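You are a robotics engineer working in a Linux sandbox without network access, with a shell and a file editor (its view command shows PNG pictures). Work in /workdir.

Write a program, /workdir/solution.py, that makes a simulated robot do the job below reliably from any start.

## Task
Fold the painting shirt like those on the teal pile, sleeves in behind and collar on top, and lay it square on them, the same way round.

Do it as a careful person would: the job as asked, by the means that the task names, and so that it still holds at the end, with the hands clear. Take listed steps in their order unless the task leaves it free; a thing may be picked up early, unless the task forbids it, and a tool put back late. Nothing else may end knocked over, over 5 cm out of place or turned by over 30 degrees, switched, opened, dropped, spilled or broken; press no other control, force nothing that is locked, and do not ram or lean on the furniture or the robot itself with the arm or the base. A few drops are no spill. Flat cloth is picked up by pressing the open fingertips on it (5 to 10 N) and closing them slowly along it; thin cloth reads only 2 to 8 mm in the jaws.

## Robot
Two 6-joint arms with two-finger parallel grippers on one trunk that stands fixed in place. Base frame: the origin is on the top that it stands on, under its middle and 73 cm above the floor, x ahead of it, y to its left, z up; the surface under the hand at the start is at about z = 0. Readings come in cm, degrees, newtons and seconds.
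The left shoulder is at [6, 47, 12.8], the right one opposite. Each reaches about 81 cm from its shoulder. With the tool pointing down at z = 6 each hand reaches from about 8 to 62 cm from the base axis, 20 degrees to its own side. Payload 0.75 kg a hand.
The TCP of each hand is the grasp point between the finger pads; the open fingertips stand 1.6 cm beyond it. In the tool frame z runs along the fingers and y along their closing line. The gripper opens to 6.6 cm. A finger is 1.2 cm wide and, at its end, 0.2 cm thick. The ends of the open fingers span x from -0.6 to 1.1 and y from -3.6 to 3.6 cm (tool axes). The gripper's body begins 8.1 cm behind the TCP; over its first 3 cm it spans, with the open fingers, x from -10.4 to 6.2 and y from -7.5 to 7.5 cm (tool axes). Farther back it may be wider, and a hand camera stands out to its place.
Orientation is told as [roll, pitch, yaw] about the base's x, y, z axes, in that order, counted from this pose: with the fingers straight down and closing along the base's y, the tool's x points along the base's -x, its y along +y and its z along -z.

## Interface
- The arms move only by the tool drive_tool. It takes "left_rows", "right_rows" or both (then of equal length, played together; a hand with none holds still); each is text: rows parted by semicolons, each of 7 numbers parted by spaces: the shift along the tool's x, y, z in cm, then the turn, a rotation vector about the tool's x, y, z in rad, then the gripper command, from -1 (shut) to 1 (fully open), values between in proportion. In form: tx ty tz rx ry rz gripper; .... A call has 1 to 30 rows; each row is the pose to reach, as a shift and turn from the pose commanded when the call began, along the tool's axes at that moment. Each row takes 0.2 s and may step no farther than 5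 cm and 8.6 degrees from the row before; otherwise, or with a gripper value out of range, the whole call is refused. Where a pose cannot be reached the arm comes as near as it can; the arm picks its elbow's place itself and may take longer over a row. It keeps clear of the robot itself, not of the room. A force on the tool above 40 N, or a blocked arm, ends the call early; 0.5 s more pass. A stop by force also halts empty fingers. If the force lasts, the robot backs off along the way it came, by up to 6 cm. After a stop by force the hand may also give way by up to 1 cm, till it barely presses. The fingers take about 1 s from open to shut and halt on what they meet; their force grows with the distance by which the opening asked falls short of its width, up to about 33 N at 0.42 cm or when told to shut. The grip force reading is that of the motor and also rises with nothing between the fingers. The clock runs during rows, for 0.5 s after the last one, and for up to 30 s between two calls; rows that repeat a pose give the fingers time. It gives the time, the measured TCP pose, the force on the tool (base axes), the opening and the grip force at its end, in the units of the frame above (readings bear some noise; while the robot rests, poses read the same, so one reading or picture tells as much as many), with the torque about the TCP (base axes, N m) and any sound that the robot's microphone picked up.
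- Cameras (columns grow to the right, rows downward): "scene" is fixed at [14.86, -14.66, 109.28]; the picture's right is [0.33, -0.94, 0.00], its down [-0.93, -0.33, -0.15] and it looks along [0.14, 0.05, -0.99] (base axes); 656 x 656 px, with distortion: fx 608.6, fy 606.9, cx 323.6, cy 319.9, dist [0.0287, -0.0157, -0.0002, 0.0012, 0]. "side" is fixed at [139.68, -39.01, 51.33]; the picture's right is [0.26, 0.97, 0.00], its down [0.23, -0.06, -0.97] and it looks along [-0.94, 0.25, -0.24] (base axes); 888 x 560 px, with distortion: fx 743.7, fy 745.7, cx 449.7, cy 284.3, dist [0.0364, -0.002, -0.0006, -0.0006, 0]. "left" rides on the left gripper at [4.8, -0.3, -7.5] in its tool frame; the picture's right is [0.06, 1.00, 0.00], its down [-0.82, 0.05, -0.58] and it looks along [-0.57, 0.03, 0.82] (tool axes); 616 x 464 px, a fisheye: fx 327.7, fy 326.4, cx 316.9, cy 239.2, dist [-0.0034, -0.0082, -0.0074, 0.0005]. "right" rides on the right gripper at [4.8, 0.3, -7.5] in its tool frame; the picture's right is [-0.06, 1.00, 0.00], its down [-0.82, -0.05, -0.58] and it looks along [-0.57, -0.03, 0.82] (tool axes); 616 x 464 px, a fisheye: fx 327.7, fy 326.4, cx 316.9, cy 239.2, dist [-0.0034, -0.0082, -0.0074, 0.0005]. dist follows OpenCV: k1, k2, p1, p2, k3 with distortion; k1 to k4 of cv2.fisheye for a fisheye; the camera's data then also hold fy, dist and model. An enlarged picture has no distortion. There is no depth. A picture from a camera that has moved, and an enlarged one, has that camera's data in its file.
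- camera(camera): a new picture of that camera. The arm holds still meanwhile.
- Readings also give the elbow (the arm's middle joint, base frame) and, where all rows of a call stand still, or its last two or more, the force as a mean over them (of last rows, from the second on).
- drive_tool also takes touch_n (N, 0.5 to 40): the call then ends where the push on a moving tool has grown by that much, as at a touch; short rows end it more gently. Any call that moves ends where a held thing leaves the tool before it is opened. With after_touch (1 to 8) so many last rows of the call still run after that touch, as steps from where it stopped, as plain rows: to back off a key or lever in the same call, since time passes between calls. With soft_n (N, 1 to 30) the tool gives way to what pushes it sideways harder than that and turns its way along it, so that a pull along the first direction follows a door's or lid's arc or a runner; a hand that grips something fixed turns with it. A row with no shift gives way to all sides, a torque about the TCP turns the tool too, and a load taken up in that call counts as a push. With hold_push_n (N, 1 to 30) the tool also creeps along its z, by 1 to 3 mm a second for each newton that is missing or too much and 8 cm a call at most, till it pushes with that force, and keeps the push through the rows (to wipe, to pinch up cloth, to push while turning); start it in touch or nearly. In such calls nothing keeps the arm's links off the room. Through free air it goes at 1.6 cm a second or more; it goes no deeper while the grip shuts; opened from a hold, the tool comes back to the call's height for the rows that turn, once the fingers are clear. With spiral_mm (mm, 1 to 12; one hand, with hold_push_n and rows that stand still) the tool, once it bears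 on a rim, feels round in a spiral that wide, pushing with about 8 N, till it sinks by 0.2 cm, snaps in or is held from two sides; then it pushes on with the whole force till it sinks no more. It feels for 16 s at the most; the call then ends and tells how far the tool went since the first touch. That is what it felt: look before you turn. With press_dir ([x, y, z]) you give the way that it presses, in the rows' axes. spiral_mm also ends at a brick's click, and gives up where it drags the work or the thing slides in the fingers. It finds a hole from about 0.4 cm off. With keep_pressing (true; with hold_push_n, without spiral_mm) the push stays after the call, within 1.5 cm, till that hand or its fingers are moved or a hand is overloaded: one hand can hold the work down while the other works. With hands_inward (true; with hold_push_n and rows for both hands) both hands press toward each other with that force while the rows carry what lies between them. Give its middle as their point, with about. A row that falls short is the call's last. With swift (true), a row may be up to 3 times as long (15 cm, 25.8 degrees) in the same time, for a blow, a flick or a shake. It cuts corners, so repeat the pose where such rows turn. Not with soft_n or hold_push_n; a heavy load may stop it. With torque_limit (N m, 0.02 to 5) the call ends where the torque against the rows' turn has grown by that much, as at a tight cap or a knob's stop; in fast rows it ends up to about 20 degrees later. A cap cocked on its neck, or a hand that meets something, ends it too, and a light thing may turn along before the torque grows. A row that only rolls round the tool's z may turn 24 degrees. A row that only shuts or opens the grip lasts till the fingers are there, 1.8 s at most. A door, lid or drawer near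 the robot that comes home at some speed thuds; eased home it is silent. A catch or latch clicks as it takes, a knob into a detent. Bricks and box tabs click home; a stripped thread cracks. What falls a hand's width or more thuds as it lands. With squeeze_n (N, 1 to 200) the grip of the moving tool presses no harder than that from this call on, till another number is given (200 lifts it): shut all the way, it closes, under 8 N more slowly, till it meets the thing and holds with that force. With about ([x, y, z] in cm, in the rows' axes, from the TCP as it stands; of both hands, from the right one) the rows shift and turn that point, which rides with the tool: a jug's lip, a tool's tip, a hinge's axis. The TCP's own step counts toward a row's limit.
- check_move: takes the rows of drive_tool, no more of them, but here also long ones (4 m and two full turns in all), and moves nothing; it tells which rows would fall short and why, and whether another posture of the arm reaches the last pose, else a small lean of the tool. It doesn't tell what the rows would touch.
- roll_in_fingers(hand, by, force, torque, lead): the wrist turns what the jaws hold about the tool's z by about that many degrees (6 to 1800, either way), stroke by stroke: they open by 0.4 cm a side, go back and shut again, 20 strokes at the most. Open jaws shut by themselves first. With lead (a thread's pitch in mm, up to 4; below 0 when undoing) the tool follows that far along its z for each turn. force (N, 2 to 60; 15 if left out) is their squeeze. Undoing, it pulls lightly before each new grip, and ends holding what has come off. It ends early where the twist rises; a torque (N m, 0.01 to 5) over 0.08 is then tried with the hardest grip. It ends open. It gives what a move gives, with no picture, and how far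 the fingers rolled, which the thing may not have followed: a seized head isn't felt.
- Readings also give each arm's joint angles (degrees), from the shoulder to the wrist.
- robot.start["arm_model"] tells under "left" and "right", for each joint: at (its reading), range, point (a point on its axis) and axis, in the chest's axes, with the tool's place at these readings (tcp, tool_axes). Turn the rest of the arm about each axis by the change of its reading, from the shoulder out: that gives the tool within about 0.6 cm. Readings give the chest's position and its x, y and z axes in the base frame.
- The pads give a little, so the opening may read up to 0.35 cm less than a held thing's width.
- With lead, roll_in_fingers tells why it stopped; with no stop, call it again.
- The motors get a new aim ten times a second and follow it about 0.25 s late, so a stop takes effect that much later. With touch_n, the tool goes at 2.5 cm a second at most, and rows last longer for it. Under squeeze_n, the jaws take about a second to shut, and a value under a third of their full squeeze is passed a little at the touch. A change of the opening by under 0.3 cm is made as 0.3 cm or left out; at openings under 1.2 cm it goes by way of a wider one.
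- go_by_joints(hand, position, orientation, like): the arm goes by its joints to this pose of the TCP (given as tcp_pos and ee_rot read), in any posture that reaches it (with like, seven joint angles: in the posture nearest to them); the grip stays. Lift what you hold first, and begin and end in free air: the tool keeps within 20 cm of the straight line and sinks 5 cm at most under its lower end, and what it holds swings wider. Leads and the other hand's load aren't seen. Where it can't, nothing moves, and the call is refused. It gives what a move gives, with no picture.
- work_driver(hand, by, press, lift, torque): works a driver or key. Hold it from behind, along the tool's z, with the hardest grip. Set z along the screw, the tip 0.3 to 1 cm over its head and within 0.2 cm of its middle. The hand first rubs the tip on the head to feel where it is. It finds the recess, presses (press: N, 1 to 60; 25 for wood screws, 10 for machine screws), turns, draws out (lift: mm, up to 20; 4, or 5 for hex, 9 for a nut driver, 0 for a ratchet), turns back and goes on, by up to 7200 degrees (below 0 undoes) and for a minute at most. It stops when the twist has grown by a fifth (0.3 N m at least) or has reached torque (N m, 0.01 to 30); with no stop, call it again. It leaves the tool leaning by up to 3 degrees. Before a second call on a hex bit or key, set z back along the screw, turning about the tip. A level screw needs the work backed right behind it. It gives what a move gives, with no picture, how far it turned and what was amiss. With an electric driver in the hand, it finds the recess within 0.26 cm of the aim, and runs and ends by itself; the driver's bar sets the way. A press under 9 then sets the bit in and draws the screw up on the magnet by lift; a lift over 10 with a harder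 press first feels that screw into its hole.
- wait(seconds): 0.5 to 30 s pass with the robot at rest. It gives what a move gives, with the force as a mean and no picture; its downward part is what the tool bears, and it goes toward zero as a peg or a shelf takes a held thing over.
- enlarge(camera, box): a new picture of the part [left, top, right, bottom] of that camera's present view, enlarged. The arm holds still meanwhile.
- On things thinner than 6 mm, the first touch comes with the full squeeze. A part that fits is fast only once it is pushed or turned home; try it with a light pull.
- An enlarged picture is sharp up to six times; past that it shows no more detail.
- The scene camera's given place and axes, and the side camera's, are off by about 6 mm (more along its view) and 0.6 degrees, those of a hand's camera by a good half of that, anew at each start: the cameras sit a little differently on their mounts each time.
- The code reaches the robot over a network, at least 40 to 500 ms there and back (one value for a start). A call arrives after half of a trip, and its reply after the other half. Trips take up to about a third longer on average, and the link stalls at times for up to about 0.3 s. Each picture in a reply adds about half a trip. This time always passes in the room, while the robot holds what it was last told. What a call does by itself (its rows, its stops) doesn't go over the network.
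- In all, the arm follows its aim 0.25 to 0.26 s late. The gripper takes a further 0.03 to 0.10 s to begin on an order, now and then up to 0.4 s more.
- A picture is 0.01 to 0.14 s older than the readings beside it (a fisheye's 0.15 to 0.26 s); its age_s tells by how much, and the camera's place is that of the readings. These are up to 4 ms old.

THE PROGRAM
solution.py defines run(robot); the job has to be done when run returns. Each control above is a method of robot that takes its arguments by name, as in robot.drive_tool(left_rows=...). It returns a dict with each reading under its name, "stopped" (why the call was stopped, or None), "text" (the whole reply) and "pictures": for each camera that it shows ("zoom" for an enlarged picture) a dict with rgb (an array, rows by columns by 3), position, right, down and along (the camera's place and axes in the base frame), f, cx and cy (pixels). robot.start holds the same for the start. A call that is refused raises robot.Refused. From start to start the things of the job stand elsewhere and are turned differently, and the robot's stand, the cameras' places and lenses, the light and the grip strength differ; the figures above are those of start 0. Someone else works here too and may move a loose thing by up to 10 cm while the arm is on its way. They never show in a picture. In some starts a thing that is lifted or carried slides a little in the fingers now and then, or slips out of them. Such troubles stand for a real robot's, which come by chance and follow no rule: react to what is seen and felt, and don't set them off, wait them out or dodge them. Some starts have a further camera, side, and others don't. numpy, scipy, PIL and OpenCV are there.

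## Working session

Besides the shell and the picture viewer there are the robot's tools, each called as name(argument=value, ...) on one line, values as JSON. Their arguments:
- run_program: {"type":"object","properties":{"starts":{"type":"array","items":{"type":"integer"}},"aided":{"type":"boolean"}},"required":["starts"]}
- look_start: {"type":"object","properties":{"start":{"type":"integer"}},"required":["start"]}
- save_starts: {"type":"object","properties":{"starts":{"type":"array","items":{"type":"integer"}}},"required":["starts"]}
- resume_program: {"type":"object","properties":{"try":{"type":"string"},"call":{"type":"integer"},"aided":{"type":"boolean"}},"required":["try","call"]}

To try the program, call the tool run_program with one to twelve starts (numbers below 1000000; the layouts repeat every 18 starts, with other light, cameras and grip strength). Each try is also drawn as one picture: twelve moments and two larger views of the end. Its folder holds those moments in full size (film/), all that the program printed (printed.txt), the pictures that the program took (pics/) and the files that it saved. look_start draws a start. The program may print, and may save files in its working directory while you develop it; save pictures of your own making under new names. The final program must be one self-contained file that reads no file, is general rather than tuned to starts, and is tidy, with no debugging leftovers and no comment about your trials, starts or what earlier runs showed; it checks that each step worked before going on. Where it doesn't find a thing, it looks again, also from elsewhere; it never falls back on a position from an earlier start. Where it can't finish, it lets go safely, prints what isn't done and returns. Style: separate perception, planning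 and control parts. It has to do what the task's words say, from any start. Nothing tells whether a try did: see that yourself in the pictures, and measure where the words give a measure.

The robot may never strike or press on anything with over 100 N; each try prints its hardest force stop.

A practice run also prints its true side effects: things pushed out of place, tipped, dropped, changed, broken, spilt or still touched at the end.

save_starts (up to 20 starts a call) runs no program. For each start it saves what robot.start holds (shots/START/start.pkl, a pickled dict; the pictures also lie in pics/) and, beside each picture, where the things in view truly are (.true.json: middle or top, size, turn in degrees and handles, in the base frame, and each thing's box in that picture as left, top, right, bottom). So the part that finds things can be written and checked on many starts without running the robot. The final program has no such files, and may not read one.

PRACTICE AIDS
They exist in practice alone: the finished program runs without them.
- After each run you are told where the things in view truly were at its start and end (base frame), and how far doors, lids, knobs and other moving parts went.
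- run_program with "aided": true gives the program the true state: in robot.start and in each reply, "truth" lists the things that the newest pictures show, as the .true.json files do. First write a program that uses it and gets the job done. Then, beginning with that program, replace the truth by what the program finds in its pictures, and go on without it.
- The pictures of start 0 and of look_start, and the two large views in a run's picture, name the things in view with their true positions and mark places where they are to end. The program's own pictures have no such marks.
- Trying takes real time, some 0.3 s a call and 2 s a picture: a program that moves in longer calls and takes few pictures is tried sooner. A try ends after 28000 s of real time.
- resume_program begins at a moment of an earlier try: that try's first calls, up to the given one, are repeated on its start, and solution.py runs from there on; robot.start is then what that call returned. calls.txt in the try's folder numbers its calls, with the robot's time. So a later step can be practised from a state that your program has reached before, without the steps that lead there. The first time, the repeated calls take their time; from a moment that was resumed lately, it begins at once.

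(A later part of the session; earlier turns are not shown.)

```bash
cd /workdir && cat dev/s3_control.py
```

```text
# ---------------------------------------------------------------------------
# Control: arm geometry
# ---------------------------------------------------------------------------

SHOULDER = {hand: np.array([6.0, 47.0 * SIDE[hand], 12.8]) for hand in HANDS}
TOOL_DOWN = np.diag([-1.0, 1.0, -1.0])
WRIST_TO_TCP = 20.0
WRIST_REACH = 57.0
WRIST_ROLL = 163.0
FINGERTIP = 1.6
FULL_OPENING = 6.6
ARM_LENGTH = 60.6
COLUMN_CLEARANCE = 19.0
LONGEST_ROW = 4.9
PARKED = {"left": (29.0, 56.0, 31.0), "right": (30.0, -48.0, 28.0)}
EXTRA_LEANS = np.array([(x, y) for x in range(-90, 91, 2) for y in range(-90, 91, 2) if np.hypot(x, y) <= 90], float)


@dataclass
class Pose:
    position: np.ndarray
    axes: np.ndarray

    def shifted(self, shift):
        return Pose(self.position + np.asarray(shift, float), self.axes)

    def toward(self, other, share):
        turn = Rotation.from_matrix(self.axes.T @ other.axes).as_rotvec()
        return Pose(self.position + share * (other.position - self.position),
                    self.axes @ turn_matrix(share * turn))

    def angle_to(self, other):
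        return np.degrees(Rotation.from_matrix(self.axes.T @ other.axes).magnitude())

    @property
    def tip(self):
        return self.position + FINGERTIP * self.axes[:, 2]

    @property
    def yaw(self):
        """The turn about the vertical that remains once the lean is taken out."""
        upright = Rotation.align_vectors([[0, 0, -1.0]], [self.axes[:, 2]])[0].as_matrix() @ self.axes
        return bearing(-upright[:2, 0])

    @property
    def lean(self):
        return np.degrees(np.arccos(np.clip(-self.axes[2, 2], -1.0, 1.0))) * unit(self.axes[:2, 2])


def outward(hand, point):
    return unit(np.asarray(point, float)[:2] - SHOULDER[hand][:2])


def tool_pose(tip, yaw, lean=(0.0, 0.0)):
    """The pose with the fingertips at tip, closing across yaw, and pointing lean degrees off straight down."""
    axes = turn_matrix(np.radians([lean[1], -lean[0], 0.0])) @ turn_matrix([0, 0, np.radians(yaw)]) @ TOOL_DOWN
    return Pose(np.asarray(tip, float) - FINGERTIP * axes[:, 2], axes)


def pointing(leans):
    """The direction of the fingers for each lean."""
    angle = np.radians(np.linalg.norm(leans, axis=-1, keepdims=True))
    return np.concatenate([np.radians(leans) * np.sinc(angle / np.pi), -np.cos(angle)], axis=-1)


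def within_reach(hand, tip, fingers, spare=0.0):
    """For each finger direction, whether the wrist is neither too far out, too near the robot nor bent too far."""
    wrist = np.asarray(tip, float) - (WRIST_TO_TCP + FINGERTIP) * fingers
    arm = wrist - SHOULDER[hand]
    length, span = np.linalg.norm(arm, axis=1), np.linalg.norm(arm[:, :2], axis=1)
    aside = SIDE[hand] * wrist[:, 1]
    clear = wrist[:, 0] > 17.8 - 0.25 * aside
    slope = np.arctan2(span, arm[:, 2]) + np.arccos(np.minimum(length / ARM_LENGTH, 1.0))
    bend = np.sin(slope) * np.sum(arm[:, :2] * fingers[:, :2], axis=1) / span + np.cos(slope) * fingers[:, 2]
    body = np.asarray(tip, float) - 11.0 * fingers - SHOULDER[hand]
    clear &= np.linalg.norm(body[:, :2], axis=1) > COLUMN_CLEARANCE
    return clear & (length > 16.0) & (length < WRIST_REACH - spare) & (bend > np.cos(np.radians(118.0)))


def leaning_pose(hand, tip, yaw, lean=(0.0, 0.0), level=False):
    """tool_pose with the least further lean that the arm needs, or None; level keeps the fingertips equally high."""
    way = bearing(outward(hand, tip))
    yaw = way + np.clip(yaw - way if abs(yaw - way) < 215.0 else wrapped(yaw - way), -WRIST_ROLL, WRIST_ROLL)
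    leans = np.asarray(lean, float) + EXTRA_LEANS
    cost = np.linalg.norm(EXTRA_LEANS, axis=1)
    if level:
        askew = np.abs(leans @ direction(yaw + 90.0))
        cost = np.where((askew < 12.0) & (np.linalg.norm(leans, axis=1) < 52.0), cost + 6.0 * askew, np.inf)
    cost[~within_reach(hand, tip, pointing(leans))] = np.inf
    best = np.argmin(cost)
    return tool_pose(tip, yaw, leans[best]) if np.isfinite(cost[best]) else None


def hand_pose(hand, tip, yaw, lean=(0.0, 0.0), level=False):
    pose = leaning_pose(hand, tip, yaw, lean, level)
    if pose is None:
        raise Setback(f"the {hand} hand can't reach {np.round(tip, 1)}")
    return pose


def arm_joints(hand, pose):
    """How far the shoulder and the elbow are bent, and how far out the wrist is."""
    arm = pose.position - WRIST_TO_TCP * pose.axes[:, 2] - SHOULDER[hand]
    half, span = np.arccos(min(np.linalg.norm(arm) / ARM_LENGTH, 1.0)), np.linalg.norm(arm[:2])
    return np.degrees([np.arctan2(span, arm[2]) - half, 2.0 * half]), span


@dataclass(frozen=True)
class Slack:
    """Friction holds the shoulder and the elbow back while they lift, so the command has to lead the hand."""
    lifting: tuple = (0.0, 0.0)
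    lead: tuple = (0.0, 0.0, 0.0)

    def after(self, hand, last, pose):
        (bends, span), radial = arm_joints(hand, pose), at_height(outward(hand, pose.position), 0.0)
        lifting = np.clip(self.lifting + (arm_joints(hand, last)[0] - bends) / 0.8, 0.0, 1.0)
        lags = np.radians([0.0156 * span - 0.6, -0.15] + lifting * [0.0414 * span + 0.6, 1.1])
        elbow = SHOULDER[hand] + ARM_LENGTH / 2 * np.dot(direction(bends[0]), [[0.0, 0.0, 1.0], radial])
        change = np.cross(np.cross(radial, [0.0, 0.0, 1.0]), lags @ (pose.position - [SHOULDER[hand], elbow])) - self.lead
        room = max(LONGEST_ROW - np.linalg.norm(pose.position - last.position), 0.0)
        return Slack(lifting, self.lead + unit(change) * min(np.linalg.norm(change), room))


def jaw_yaw(hand, point, closing, near=None):
    """The yaw, nearest to near or to the arm's own direction, at which the jaws close along the given line."""
    near = bearing(outward(hand, point)) if near is None else near
    return near + wrapped(bearing(closing) + 90.0 - near, 180.0)


# ---------------------------------------------------------------------------
# Control: motion
# ---------------------------------------------------------------------------

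class Arms:
    """Moves the hands along paths given in the base frame."""

    ROWS_PER_CALL = 30
    TURN_PER_ROW = 8.0
    LOOK_HEIGHT = 4.5
    RETRY_TILTS = (0.0, 7.0, -6.0)

    def __init__(self, robot):
        self.robot = robot
        self.reading = robot.start if "time" in robot.start else robot.wait(seconds=0.5)
        self.offset = {hand: np.zeros(3) for hand in HANDS}
        self.aim = {hand: self.pose(hand) for hand in HANDS}
        self.slack = {hand: Slack() for hand in HANDS}
        self.jaws = {hand: self.opening(hand) if self.opening(hand) > 1.5 else 0.0 for hand in HANDS}

    def pose(self, hand):
        turn = Rotation.from_euler("xyz", self.reading[f"{hand}_ee_rot"], degrees=True)
        return Pose(self.reading[f"{hand}_tcp_pos"] - self.offset[hand], turn.as_matrix() @ TOOL_DOWN)

    def register(self, hand, shift):
        """Notes by how much this hand's readings are off from the top view, where it now works."""
        self.aim[hand] = self.aim[hand].shifted(self.offset[hand] - at_height(shift, 0.0))
        self.offset[hand] = at_height(shift, 0.0)

    def reachable(self, hand, pose):
        """The pose itself, or the same fingertips with the lean that the arm needs."""
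        tip = pose.tip + self.offset[hand]
        if within_reach(hand, tip, pose.axes[None, :, 2], spare=-1.5)[0]:
            return pose
        leaning = leaning_pose(hand, tip, pose.yaw, pose.lean)
        return pose if leaning is None else leaning.shifted(-self.offset[hand])

    def opening(self, hand):
        return self.reading[f"{hand}_opening"]

    def drive(self, steps, **options):
        """One call with a list of (pose, jaw opening) for each hand; returns how many of the rows were run."""
        rows, slacks = {}, {}
        for hand, sequence in steps.items():
            last, slack = self.aim[hand], self.slack[hand]
            start, numbers, slacks[hand] = last.shifted(slack.lead), [], []
            for pose, jaws in sequence:
                slack, last = slack if "hold_push_n" in options else slack.after(hand, last, pose), pose
                slacks[hand].append(slack)
                numbers.append((*start.axes.T @ (pose.position + slack.lead - start.position),
                                *Rotation.from_matrix(start.axes.T @ pose.axes).as_rotvec(),
                                2.0 * jaws / FULL_OPENING - 1.0))
            rows[f"{hand}_rows"] = "; ".join(" ".join(f"{value:.4f}" for value in row) for row in numbers)
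        self.reading = self.robot.drive_tool(**rows, **options)
        short = re.search(r"(\w+) hand out of reach.*?row (\d+)", self.reading["text"])
        done = int(short[2]) if short else len(next(iter(steps.values())))
        for hand, sequence in steps.items():
            (self.aim[hand], self.jaws[hand]), self.slack[hand] = sequence[done - 1], slacks[hand][done - 1]
            if self.reading["stopped"] or (short and short[1] == hand):
                self.aim[hand], self.slack[hand] = self.pose(hand), Slack()
        return done

    def subdivided(self, stops, step):
        """The stops, each a pose for every hand, with as many more between them as rows of that length need."""
        last, rows = self.aim, []
        for stop in stops:
            count = int(np.ceil(max(max(np.linalg.norm(pose.position - last[hand].position) / step,
                                        last[hand].angle_to(pose) / self.TURN_PER_ROW, 1.0)
                                    for hand, pose in stop.items()) - 1e-6))
            rows += [{hand: last[hand].toward(pose, (k + 1) / count) for hand, pose in stop.items()}
                     for k in range(count)]
            last = stop
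        return rows

    def follow(self, paths, step=4.0, jaws=None, **options):
        """Runs through equally long lists of poses, one list a hand, at about step cm a row."""
        stops = self.subdivided([dict(zip(paths, poses)) for poses in zip(*paths.values())], step)
        stops = [{hand: self.reachable(hand, pose) for hand, pose in stop.items()} for stop in stops]
        shortfalls = 0
        while stops:
            stops = self.subdivided(stops, min(step + 1.5, LONGEST_ROW))
            rows = stops[:self.ROWS_PER_CALL]
            done = self.drive({hand: [(row[hand], self.jaws[hand] if jaws is None else jaws) for row in rows]
                               for hand in paths}, **options)
            shortfalls += done < len(rows)
            if self.reading["stopped"] or shortfalls > 6:
                raise Setback(self.reading["stopped"] or "the way is out of reach")
            stops = stops[done:]

    def move(self, poses, **options):
        self.follow({hand: [pose] for hand, pose in poses.items()}, **options)

    def set_jaws(self, hands, opening, rows=1, **options):
        self.drive({hand: [(self.aim[hand], self.jaws[hand] + (opening - self.jaws[hand]) * (k + 1) / rows)
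                           for k in range(rows)] for hand in hands}, **options)

    def settle(self, poses):
        """Takes out what the soft joints leave of the way, sideways; returns the poses to ask for."""
        return {hand: pose.shifted(0.8 * (pose.position - self.pose(hand).position) * [1, 1, 0])
                for hand, pose in poses.items()}

    def arrive(self, paths, **options):
        """Follows the paths and then makes up for what the hands have fallen short by."""
        self.follow(paths, **options)
        self.move(self.settle({hand: path[-1] for hand, path in paths.items()}))

    def press(self, hand, steps, push):
        """Runs the steps while the hand presses straight down."""
        down = self.aim[hand].axes.T @ [0.0, 0.0, -1.0]
        return self.drive({hand: steps}, hold_push_n=push, press_dir=down.tolist())

    def take_hold(self, hand, pinch, push=8.0):
        """Presses the open fingertips on the cloth and shuts them along it; returns where they took hold."""
        sweep = at_height(-pinch.out * pinch.opening / 2, 0.0)
        self.press(hand, [(self.aim[hand], pinch.opening)] * 5, push)
        grip = Pose(self.pose(hand).position + sweep, pinch.pose.axes)
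        done = self.press(hand, [(self.aim[hand].shifted(share * sweep), pinch.opening * (1 - share))
                                 for share in (0.25, 0.5, 0.75, 1.0)], push)
        if done < 4 or self.reading["stopped"]:
            self.set_jaws([hand], 0.0, 2)
        else:
            self.aim[hand] = self.aim[hand].shifted([0, 0, self.pose(hand).position[2] - self.aim[hand].position[2]])
        return grip

    def pinch(self, pinches, least):
        """Takes hold with each hand, anew with the jaws tilted while they hold less than that much cloth."""
        grips = {}
        for tilt in self.RETRY_TILTS:
            rest = {hand: pinch.tilted(tilt) for hand, pinch in pinches.items() if hand not in grips}
            poses = {hand: pinch.pose for hand, pinch in rest.items()}
            self.move({hand: pose.shifted([0, 0, 3.0]) for hand, pose in poses.items()}, step=1.5,
                      jaws=max(pinch.opening for pinch in rest.values()))
            self.move({hand: pose.shifted([0, 0, 1.0]) for hand, pose in self.settle(poses).items()}, step=1.5)
            for hand, pinch in rest.items():
                grip = self.take_hold(hand, pinch)
                if self.holds(hand) and self.opening(hand) > least:
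                    grips[hand] = grip
                else:
                    self.drive({hand: [(self.aim[hand].shifted(at_height(pinch.out * opening / 2, 0.3)), opening)
                                       for opening in (1.5, 3.0)]})
            if len(grips) == len(pinches):
                return grips
        raise Missed("the jaws took too little cloth")

    def slide(self, paths, push=4.0):
        """Presses the fingertips on the cloth at the paths' first poses and takes it along them."""
        self.hover({hand: path[0] for hand, path in paths.items()}, 1.2, jaws=1.5)
        self.set_jaws(paths, 1.5, 6, hold_push_n=push)
        self.drive({hand: [(pose.shifted([0, 0, 1.2]), 1.5) for pose in path[1:]] for hand, path in paths.items()},
                   hold_push_n=push)
        self.move({hand: self.aim[hand].shifted([0, 0, 8.0]) for hand in paths}, step=2.5)

    def holds(self, hand):
        return self.jaws[hand] == 0.0 and 0.07 < self.opening(hand) < 2.0

    def check_grips(self, hands):
        for hand in hands:
            if not self.holds(hand):
                raise Setback(f"the cloth has slipped out of the {hand} hand")

    def release(self, strokes, opening=2.2, rise=8.0):
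        """Opens the jaws, strokes the pinched edge flat along the given shifts and lifts the hands."""
        self.set_jaws(strokes, opening, 2)
        self.follow({hand: [hand_pose(hand, self.aim[hand].tip + at_height(stroke, up), self.aim[hand].yaw,
                                      self.aim[hand].lean) for up in (0.3, rise)]
                     for hand, stroke in strokes.items()}, step=2.0)

    def release_edge(self, hands, out):
        """Opens the jaws outward, so that the cloth stays where the inner fingertips have it, and lifts the hands."""
        self.drive({hand: [(self.aim[hand].shifted(at_height(out * opening / 2, 0.0)), opening)
                           for opening in (1.5, 3.0)] for hand in hands})
        self.follow({hand: [self.aim[hand].shifted(at_height(1.5 * out, up)) for up in (0.5, 9.0)] for hand in hands},
                    step=2.0)

    def go(self, hand, pose):
        """Goes by the joints through free air, which also makes the commanded pose a known one again."""
        self.register(hand, (0.0, 0.0))
        turn = Rotation.from_matrix(pose.axes @ TOOL_DOWN).as_euler("xyz", degrees=True)
        way = bearing(outward(hand, pose.position))
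        posture = [-way, 0.0, 0.0, 90.0, 0.0, 70.0, wrapped(pose.yaw - way)]
        try:
            self.reading = self.robot.go_by_joints(hand=hand, position=pose.position.tolist(),
                                                   orientation=turn.tolist(), like=[float(a) for a in posture])
        except self.robot.Refused as refusal:
            raise Setback(str(refusal)) from refusal
        self.aim[hand], self.slack[hand] = self.pose(hand) if self.reading["stopped"] else pose, Slack()

    def hover(self, poses, height, jaws=FULL_OPENING):
        """Brings the hands over the poses, and down to that height above them."""
        for hand, pose in sorted(poses.items(), key=lambda item: item[1].tip[0]):
            self.go(hand, hand_pose(hand, at_height(pose.tip, 14.0), pose.yaw, pose.lean))
        self.follow({hand: [pose.shifted([0, 0, height + 5.0]), pose.shifted([0, 0, height])]
                     for hand, pose in poses.items()}, step=3.0, jaws=jaws)

    def park(self, hands=HANDS):
        """Takes the hands out of the way; first the one that is farther out, as the other would run into it."""
        for hand in sorted(hands, key=lambda hand: -self.aim[hand].position[0]):
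            pose = hand_pose(hand, PARKED[hand], 0.0)
            if np.linalg.norm(self.aim[hand].position - pose.position) > 0.1:
                self.go(hand, pose)
```

```bash
cd /workdir && cat dev/s4_plan.py
```

```text
# ---------------------------------------------------------------------------
# Planning: sliding the pile
# ---------------------------------------------------------------------------

PUSH_LEANS = (28.0, 20.0, 36.0, 44.0)
PUSH_HEIGHT = 1.2
PUSH_RUN_UP = 3.0
FRICTION_RADIUS = 8.6
DOCK = Place(np.array([38.5, -4.0]), 25.0)
DOCK_GAP = 4.0
AXLE = 6.0
ROBOT_FEET = ((np.zeros(2), 4.5), *((SHOULDER[hand][:2], 11.5) for hand in HANDS))


@dataclass(frozen=True)
class Push:
    """An arc along which two fingertips can slide the pile without losing it; way is counted from its heading."""
    start: Place
    way: float
    length: float
    turn: float

    @classmethod
    def between(cls, start, end):
        chord, turn = end.origin - start.origin, wrapped(end.heading - start.heading)
        return cls(start, bearing(chord) - start.heading - turn / 2,
                   max(np.linalg.norm(chord) / np.sinc(turn / 360.0), 1e-3), turn)

    def place(self, share=1.0):
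        turn = share * self.turn
        chord = share * self.length * np.sinc(turn / 360.0) * direction(self.start.heading + self.way + turn / 2)
        return Place(self.start.origin + chord, self.start.heading + turn)

    def first_part(self):
        """As much of the push as can be made without a look."""
        share = 1.0 if self.length < 32.0 else 1.0 - 20.0 / self.length
        return Push(self.start, self.way, share * self.length, share * self.turn)

    @property
    def slant(self):
        return wrapped(self.way, 90.0)

    @property
    def face(self):
        """Half the depth and half the width of the pile as seen by the fingers."""
        return PILE_HALF if round((self.way - self.slant) / 90.0) % 2 == 0 else PILE_HALF[::-1]

    @property
    def contact(self):
        """Where the line of the needed force meets the pushed side, to the left of its middle."""
        lever = -np.radians(self.turn) / self.length * FRICTION_RADIUS ** 2
        return lever / np.cos(np.radians(self.slant)) - self.face[0] * np.tan(np.radians(self.slant))

    @property
    def cost(self):
        return 15.0 + self.length + 0.06 * self.slant ** 2 + 0.15 * self.contact ** 2

    def fingers(self, share, back=0.0):
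        """The point between the fingertips, and the way they push."""
        place, limit = self.place(share), self.face[1] - 5.2
        facing = Place(place.origin, place.heading + self.way - self.slant)
        return facing.point(-self.face[0] - 0.8 - back, np.clip(self.contact, -limit, limit)), facing.heading

    def stages(self):
        return [(0.0, PUSH_RUN_UP)] + [(share, 0.0) for share in np.linspace(0, 1, 7)] + [(1.0, PUSH_RUN_UP)]

    def steady(self):
        return abs(self.slant) < 21.0 and abs(self.contact) < self.face[1] - 4.0

    def pusher(self):
        """The hand and the lean with which the whole push is within reach, or None."""
        stages = [self.fingers(share, back) for share, back in self.stages()[::2]]
        for lean in PUSH_LEANS:
            for hand in HANDS:
                if all(within_reach(hand, at_height(tip, PUSH_HEIGHT), pointing(lean * direction(way)[None]))[0]
                       and (lean < 25.0 or motor_leads(hand, tip, way)) for tip, way in stages):
                    return hand, lean
        return None

    def path(self):
        hand, lean = self.pusher()
        stages = [self.fingers(share, back) for share, back in self.stages()]
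        tip, middle = stages[4]
        yaw = middle if all(motor_leads(hand, *stage) for stage in stages[::2]) else middle + 180.0
        natural = bearing(outward(hand, tip))
        yaw = natural + wrapped(yaw - natural)
        return hand, [hand_pose(hand, at_height(tip, PUSH_HEIGHT), yaw + way - middle, lean * direction(way))
                      for tip, way in stages]

    def clear(self, bounds, cloth):
        for share, back in self.stages():
            place, (tip, _) = self.place(share), self.fingers(share, back)
            if np.any(place.origin > np.maximum(bounds, self.start.origin + 0.01)):
                return False
            if any(outside(place, PILE_HALF, foot) < min(radius + 1.0, outside(self.start, PILE_HALF, foot) - 0.3)
                   for foot, radius in ROBOT_FEET):
                return False
            if len(cloth) and (np.linalg.norm(cloth - tip, axis=1).min() < 5.0
                               or (share > 0.3 and outside(place, PILE_HALF, cloth).min() < 1.0)):
                return False
        return self.pusher() is not None


def motor_leads(hand, tip, way):
    """Whether the wrist rolls far enough to turn the gripper's motor that way, where a lean lifts it."""
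    return abs(wrapped(way - bearing(outward(hand, tip)))) < WRIST_ROLL - 5.0


def plan_pushes(start, goals, bounds, cloth=(), most=3):
    """The cheapest few pushes that take the pile to one of the goals (place, cost), or None.

    bounds limits the x and y of its middle, so that it stays on the table; cloth holds points to keep off.
    """
    fringe = [(0.0, [])]
    for count in range(most):
        options = []
        for cost, pushes in fringe:
            for goal, extra in goals:
                last = Push.between(pushes[-1].place() if pushes else start, goal)
                if last.steady():
                    options.append((cost + last.cost + extra, pushes + [last]))
        for _, pushes in sorted(options, key=lambda option: option[0]):
            if all(push.clear(bounds, cloth) for push in pushes[::-1]):
                return pushes
        lengths = np.arange(3.0, 28.0, 2.0 + 2.0 * count)
        fringe = [(cost + push.cost, pushes + [push])
                  for cost, pushes in fringe if not pushes or pushes[-1].clear(bounds, cloth)
                  for way in (0.0, 90.0, 180.0, 270.0) for bend in np.linspace(-4.8, 4.8, 9 - 4 * min(count, 1))
                  for length in lengths
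                  for push in [Push(pushes[-1].place() if pushes else start, way, length, bend * length)]
                  if push.steady() and count + 1 < most]
    return None


def docked(pile, packet, spare=0.0):
    """Whether the pile lies close ahead of the packet, so that this one can be drawn straight onto it."""
    ahead, aside = pile.local(packet.point(-AXLE))
    gap = -ahead - AXLE - 2 * PILE_HALF[0]
    return (1.0 + spare < gap < 10.0 - spare and abs(aside) < 3.5 - spare and pile.origin[1] < 3.0 - spare
            and abs(wrapped(pile.heading - packet.heading)) < 16.0 - 3.0 * spare)


def dock_goals(packet):
    places = [Place(packet.point(-AXLE) + (AXLE + 2 * PILE_HALF[0] + gap) * direction(packet.heading + swing),
                    packet.heading + swing + skew)
              for gap in (3.0, 4.5, 6.5) for swing in (-8.0, -4.0, 0.0, 4.0, 8.0) for skew in (-3.0, 0.0, 3.0)]
    return [(place, 0.6 * abs(place.heading - packet.heading) + 1.5 * abs(packet.local(place.origin)[0] - 27.0))
            for place in places if docked(place, packet, 1.2)]


def goals_near(place, shift=1.2, turn=5.0):
    return [(Place(place.origin + [x * shift, y * shift], place.heading + k * turn), 4.0 * (abs(x) + abs(y) + abs(k)))
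            for x in (-1, 0, 1) for y in (-1, 0, 1) for k in (-1, 0, 1)]


# ---------------------------------------------------------------------------
# Planning: pinches and the ways that the cloth is taken along
# ---------------------------------------------------------------------------

OTHER = {"left": "right", "right": "left"}
HEM_GRIP = 37.0
HEM_INSIDE = 2.4
HEM_LINE = 9.3
HEM_STROKE = 2.0
HALF_FOLD_LINE = 24.0

# The hands' x, z, forward lean and slack: the hem swings out and is drawn back over the table, face down.
LIFT = ((36.0, 20.0, 0.0, 0.0), (40.0, 38.0, 10.0, 0.0), (44.0, 46.0, 25.0, 0.0))
SWING = ((52.0, 41.0, 50.0, 0.0), (56.0, 39.0, 85.0, 0.0), (56.0, 35.0, 80.0, 0.0), (46.0, 31.0, 80.0, 0.0),
         (36.0, 20.0, 65.0, 0.0))
LANDING = ((28.0, 11.0, 35.0, 0.0), (24.0, 7.5, 20.0, 1.5), (20.5, 3.5, 10.0, 3.5), (18.5, 1.3, 5.0, 4.0),
           (14.3, 1.0, 0.0, 0.0))

# How far the grips are past the pile's middle, and their height.
CLIMB = ((-14.0, 6.5), (-9.0, 7.8), (0.0, 7.8), (5.0, 6.8))


@dataclass
class Pinch:
    """A pinch of an edge: one fingertip stays on the cloth at spot, and the other sweeps the edge toward it."""
    pose: Pose
    spot: np.ndarray
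    out: np.ndarray
    opening: float

    def tilted(self, angle):
        """The same pinch with the sweeping fingertip lower."""
        return Pinch(tool_pose(self.pose.tip, self.pose.yaw, self.pose.lean - angle * self.out),
                     self.spot, self.out, self.opening)


def edge_pinch(hand, edge, out, inside, opening, lean=(0.0, 0.0), near=None, z=0.0):
    out = unit(out)
    spot = np.asarray(edge, float) - inside * out
    middle = spot + out * opening / 2
    pose = hand_pose(hand, at_height(middle, z), jaw_yaw(hand, middle, out, near), lean, level=True)
    return Pinch(pose, spot, out, opening)


def lean_apart(hand, distance):
    """The lean that keeps two grippers clear of each other whose fingertips are so far apart."""
    return np.array([0.0, -SIDE[hand]]) * np.clip(2.6 * (26.5 - distance), 0.0, 32.0)


def shoulder_pinches(neckline, reaches):
    """A pinch for each hand on the shoulders, so far along them, and how far out it is in the open shirt."""
    edges = sorted(((*neckline.shoulder(side, along), along) for side, along in reaches.items()),
                   key=lambda edge: -edge[0][1])
    apart = np.linalg.norm(edges[0][0] - edges[1][0]) - 2.0
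    pinches, offsets = {}, {}
    for hand, (point, out, along) in zip(HANDS, edges):
        pinches[hand] = edge_pinch(hand, point, out, 2.7, 4.6, lean_apart(hand, apart), near=-75.0 * SIDE[hand])
        offsets[hand] = SIDE[hand] * (resampled(HALF_SHIRT, [along])[0, 1] - 0.5)
    return pinches, offsets


def lay_paths(offsets, middle, stages):
    """The stages as poses of the hands that hold the shoulders; a little slack lets the sleeves land outward."""
    apart = offsets["left"] - offsets["right"]
    return {hand: [hand_pose(hand, [x, middle + offset - SIDE[hand] * slack, z],
                             -90.0 * SIDE[hand],
                             lean_apart(hand, apart - 2 * slack) * np.cos(np.radians(lean)) + [lean, 0.0])
                   for x, z, lean, slack in stages]
            for hand, offset in offsets.items()}


def lengthwise(place):
    return abs(place.heading) < 25.0 and place.origin[0] < 15.0 and abs(place.origin[1]) < 14.0


def working_place(own, aside):
    """Where the shirt should lie to have its own side folded: shifted toward the hand that has to reach across."""
    return Place(np.array([6.0, -SIDE[own] * aside]), 0.0)


def slide_paths(spread, goal, folded):
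    """Two fingertips pressed on the leading side, near its ends, take the shirt to the goal."""
    place = spread.place
    far = "left" if goal.point(25.0)[1] > place.point(25.0)[1] else "right"
    side = SIDE[far]
    out = -0.5 if side in folded else min(spread.side(side, 36.0), HEM[1]) - 2.2
    spots = {far: (36.0, side * out), OTHER[far]: (7.5, side * 7.2)}
    length = max(np.linalg.norm(goal.points(spot) - place.points(spot)) for spot in spots.values())
    stages = [Place(place.origin + share * (goal.origin - place.origin),
                    place.heading + share * (goal.heading - place.heading))
              for share in np.linspace(0.0, 1.0, 2 + int(length / 1.5))]
    paths = {}
    for hand, spot in spots.items():
        ends = [hand_pose(hand, at_height(end.points(spot), 0.3), bearing(outward(hand, goal.points(spot))))
                for end in (place, goal)]
        lean = max((end.lean for end in ends), key=np.linalg.norm)
        paths[hand] = [hand_pose(hand, at_height(stage.points(spot), 0.3), ends[1].yaw, lean) for stage in stages]
    return paths


def first_feasible(plan, choices):
    """The plan for the first of the choices that the arms can carry out."""
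    for choice in choices[:-1]:
        try:
            return plan(*choice)
        except Setback:
            continue
    return plan(*choices[-1])


def side_pinches(spread, own):
    """The own hand takes the cuff; the other reaches across for the side, near the hem."""
    side, place = SIDE[own], spread.place

    def across(ahead, slant):
        edge = place.point(ahead, side * spread.side(side, ahead))
        return edge_pinch(OTHER[own], edge, direction(place.heading + side * slant), HEM_INSIDE, 4.6, z=0.2)

    return {own: edge_pinch(own, place.points(spread.cuff(side)), [-0.1, side] @ place.axes, 2.2, 4.6),
            OTHER[own]: first_feasible(across, [(HEM_GRIP - short, slant) for short in (0.0, 3.0)
                                                for slant in (118.0, 130.0, 140.0)])}


def side_fold_paths(place, goal, own, grips):
    """Pulls the shirt from place to goal by the side that is held, and turns that side over."""
    side, paths = SIDE[own], {}
    for hand, grip in grips.items():
        ahead, out = place.local(grip.tip[:2])
        line, rest, trail = (FOLD_LINE, 1.6, 22.0) if hand == own else (HEM_LINE, 2.0, 0.0)
        radius = side * out - line
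        height = radius + 1.0 if hand != own else 0.9 * radius
        stages = [(place, radius - 0.2, 2.0, 0.0), (goal, radius - 0.2, 2.0, 0.0)]
        stages += [(goal, radius * np.cos(angle), height * np.sin(angle) + rest * angle / np.pi, angle / np.pi)
                   for angle in np.radians([35, 60, 90, 120, 145, 165, 180])]
        paths[hand] = [hand_pose(hand, at_height(where.point(ahead, side * (line + beyond)), z), grip.yaw,
                                 grip.lean + [0.0, -side * trail * share] @ goal.axes)
                       for where, beyond, z, share in stages]
    return paths


def collar_pinches(strip):
    pinches = {}
    for hand in HANDS:
        side = SIDE[hand]
        out, along = [-0.9, 0.42 * side] @ strip.place.axes, [-0.42, -0.9 * side] @ strip.place.axes
        pinches[hand] = edge_pinch(hand, strip.place.point(strip.top(7.5 * side), 7.5 * side), out, 3.0, 4.6,
                                   26.0 * along)
    return pinches


def half_fold_paths(strip, grips):
    """Arcs that take the collar's tips a little past the hem."""
    paths = {}
    for hand, grip in grips.items():
        ahead, out = strip.place.local(grip.tip[:2])
        span = 2.0 * (HALF_FOLD_LINE - ahead)
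        paths[hand] = [hand_pose(hand, at_height(strip.place.point(ahead + span * share, out),
                                                 2.3 * share + 0.4 * span * max(np.sin(np.pi * share), 0.0) ** 0.8),
                                 grip.yaw + 50.0 * SIDE[hand] * share,
                                 (1.0 - share) * grip.lean + share * np.array([0.0, -32.0 * SIDE[hand]]))
                       for share in (0.08, 0.2, 0.35, 0.5, 0.65, 0.8, 0.92, 1.0)]
    return paths


def tow_pinch(packet):
    place = packet.place
    return edge_pinch("right", place.point(packet.half[0]), direction(place.heading), 2.6, 5.0,
                      near=place.heading % 360.0 - 250.0).tilted(5.0)


def tow_path(packet, grip):
    """Takes the packet by its fold, like a cart by its shaft, round to the place behind the dock."""
    place, heading = packet.place, packet.place.heading % 360.0
    goal = DOCK.point(-2 * PILE_HALF[0] - DOCK_GAP - AXLE)
    start = place.point(-AXLE)
    corner = place.point(-AXLE + np.clip(start[0] - 37.0, 0.0, 10.0))
    course = bearing(goal - corner) % 360.0
    shaft = place.local(grip.tip[:2]) + [AXLE, 0.0]
    stops = [(start, heading)]
    for axle, first, last in ((corner, heading, course), (goal, course, DOCK.heading + 360.0)):
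        stops += [(axle, way) for way in np.linspace(first, last, 2 + int(abs(last - first) / 10))]
    return [hand_pose("right", at_height(Place(axle, way).points(shaft), 1.8), grip.yaw + way - heading)
            for axle, way in stops]


def corner_pinches(packet, z=0.0):
    place = packet.place
    return {hand: edge_pinch(hand, place.point(packet.half[0], SIDE[hand] * (packet.half[1] - 2.6)),
                             direction(place.heading), 2.6, 5.0, [0.0, -20.0 * SIDE[hand]] @ place.axes,
                             near=place.heading - 90.0, z=z).tilted(7.0)
            for hand in HANDS}


def climb_paths(packet, grips, pile):
    """Up over the pile's collar end and along it, till the packet's middle is over the pile's."""
    paths = {}
    for hand, grip in grips.items():
        ahead, aside = packet.place.local(grip.tip[:2])
        yaw = grip.yaw + wrapped(pile.heading - packet.place.heading)
        paths[hand] = [hand_pose(hand, at_height(grip.tip, 2.5), grip.yaw, grip.lean)] + [
            hand_pose(hand, at_height(pile.point(past, aside), z), yaw, [0.0, -20.0 * SIDE[hand]] @ pile.axes)
            for past, z in CLIMB + ((ahead, PILE_TOP + 1.3),)]
    return paths


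def viewing_pose(hand, target):
    """A pose from which the hand's camera looks down on the target past the fingers, widest along x if it can."""
    choices = [(np.hypot(x, y) + 0.3 * turn - 1.6 * distance, -SIDE[hand] * (90.0 - turn), (x, y), distance)
               for x in range(-36, 37, 9) for y in range(-36, 37, 9) for turn in (0, 30, 60, 90)
               for distance in (54.0, 46.0, 38.0)]
    for _, yaw, lean, distance in sorted(choices):
        axes = tool_pose([0, 0, 0], yaw, lean).axes
        sight = axes @ [-np.sin(np.radians(8.0)), 0.0, np.cos(np.radians(8.0))]
        tip = at_height(target, 0.0) - distance * sight + axes @ [-4.8, 0.0, 7.5 + FINGERTIP]
        if tip[0] > 14.0 and abs(tip[1]) < 58.0 and within_reach(hand, tip + [-1.0, 0.0, 0.5], axes[None, :, 2])[0]:
            return tool_pose(tip, yaw, lean)
    return None
```

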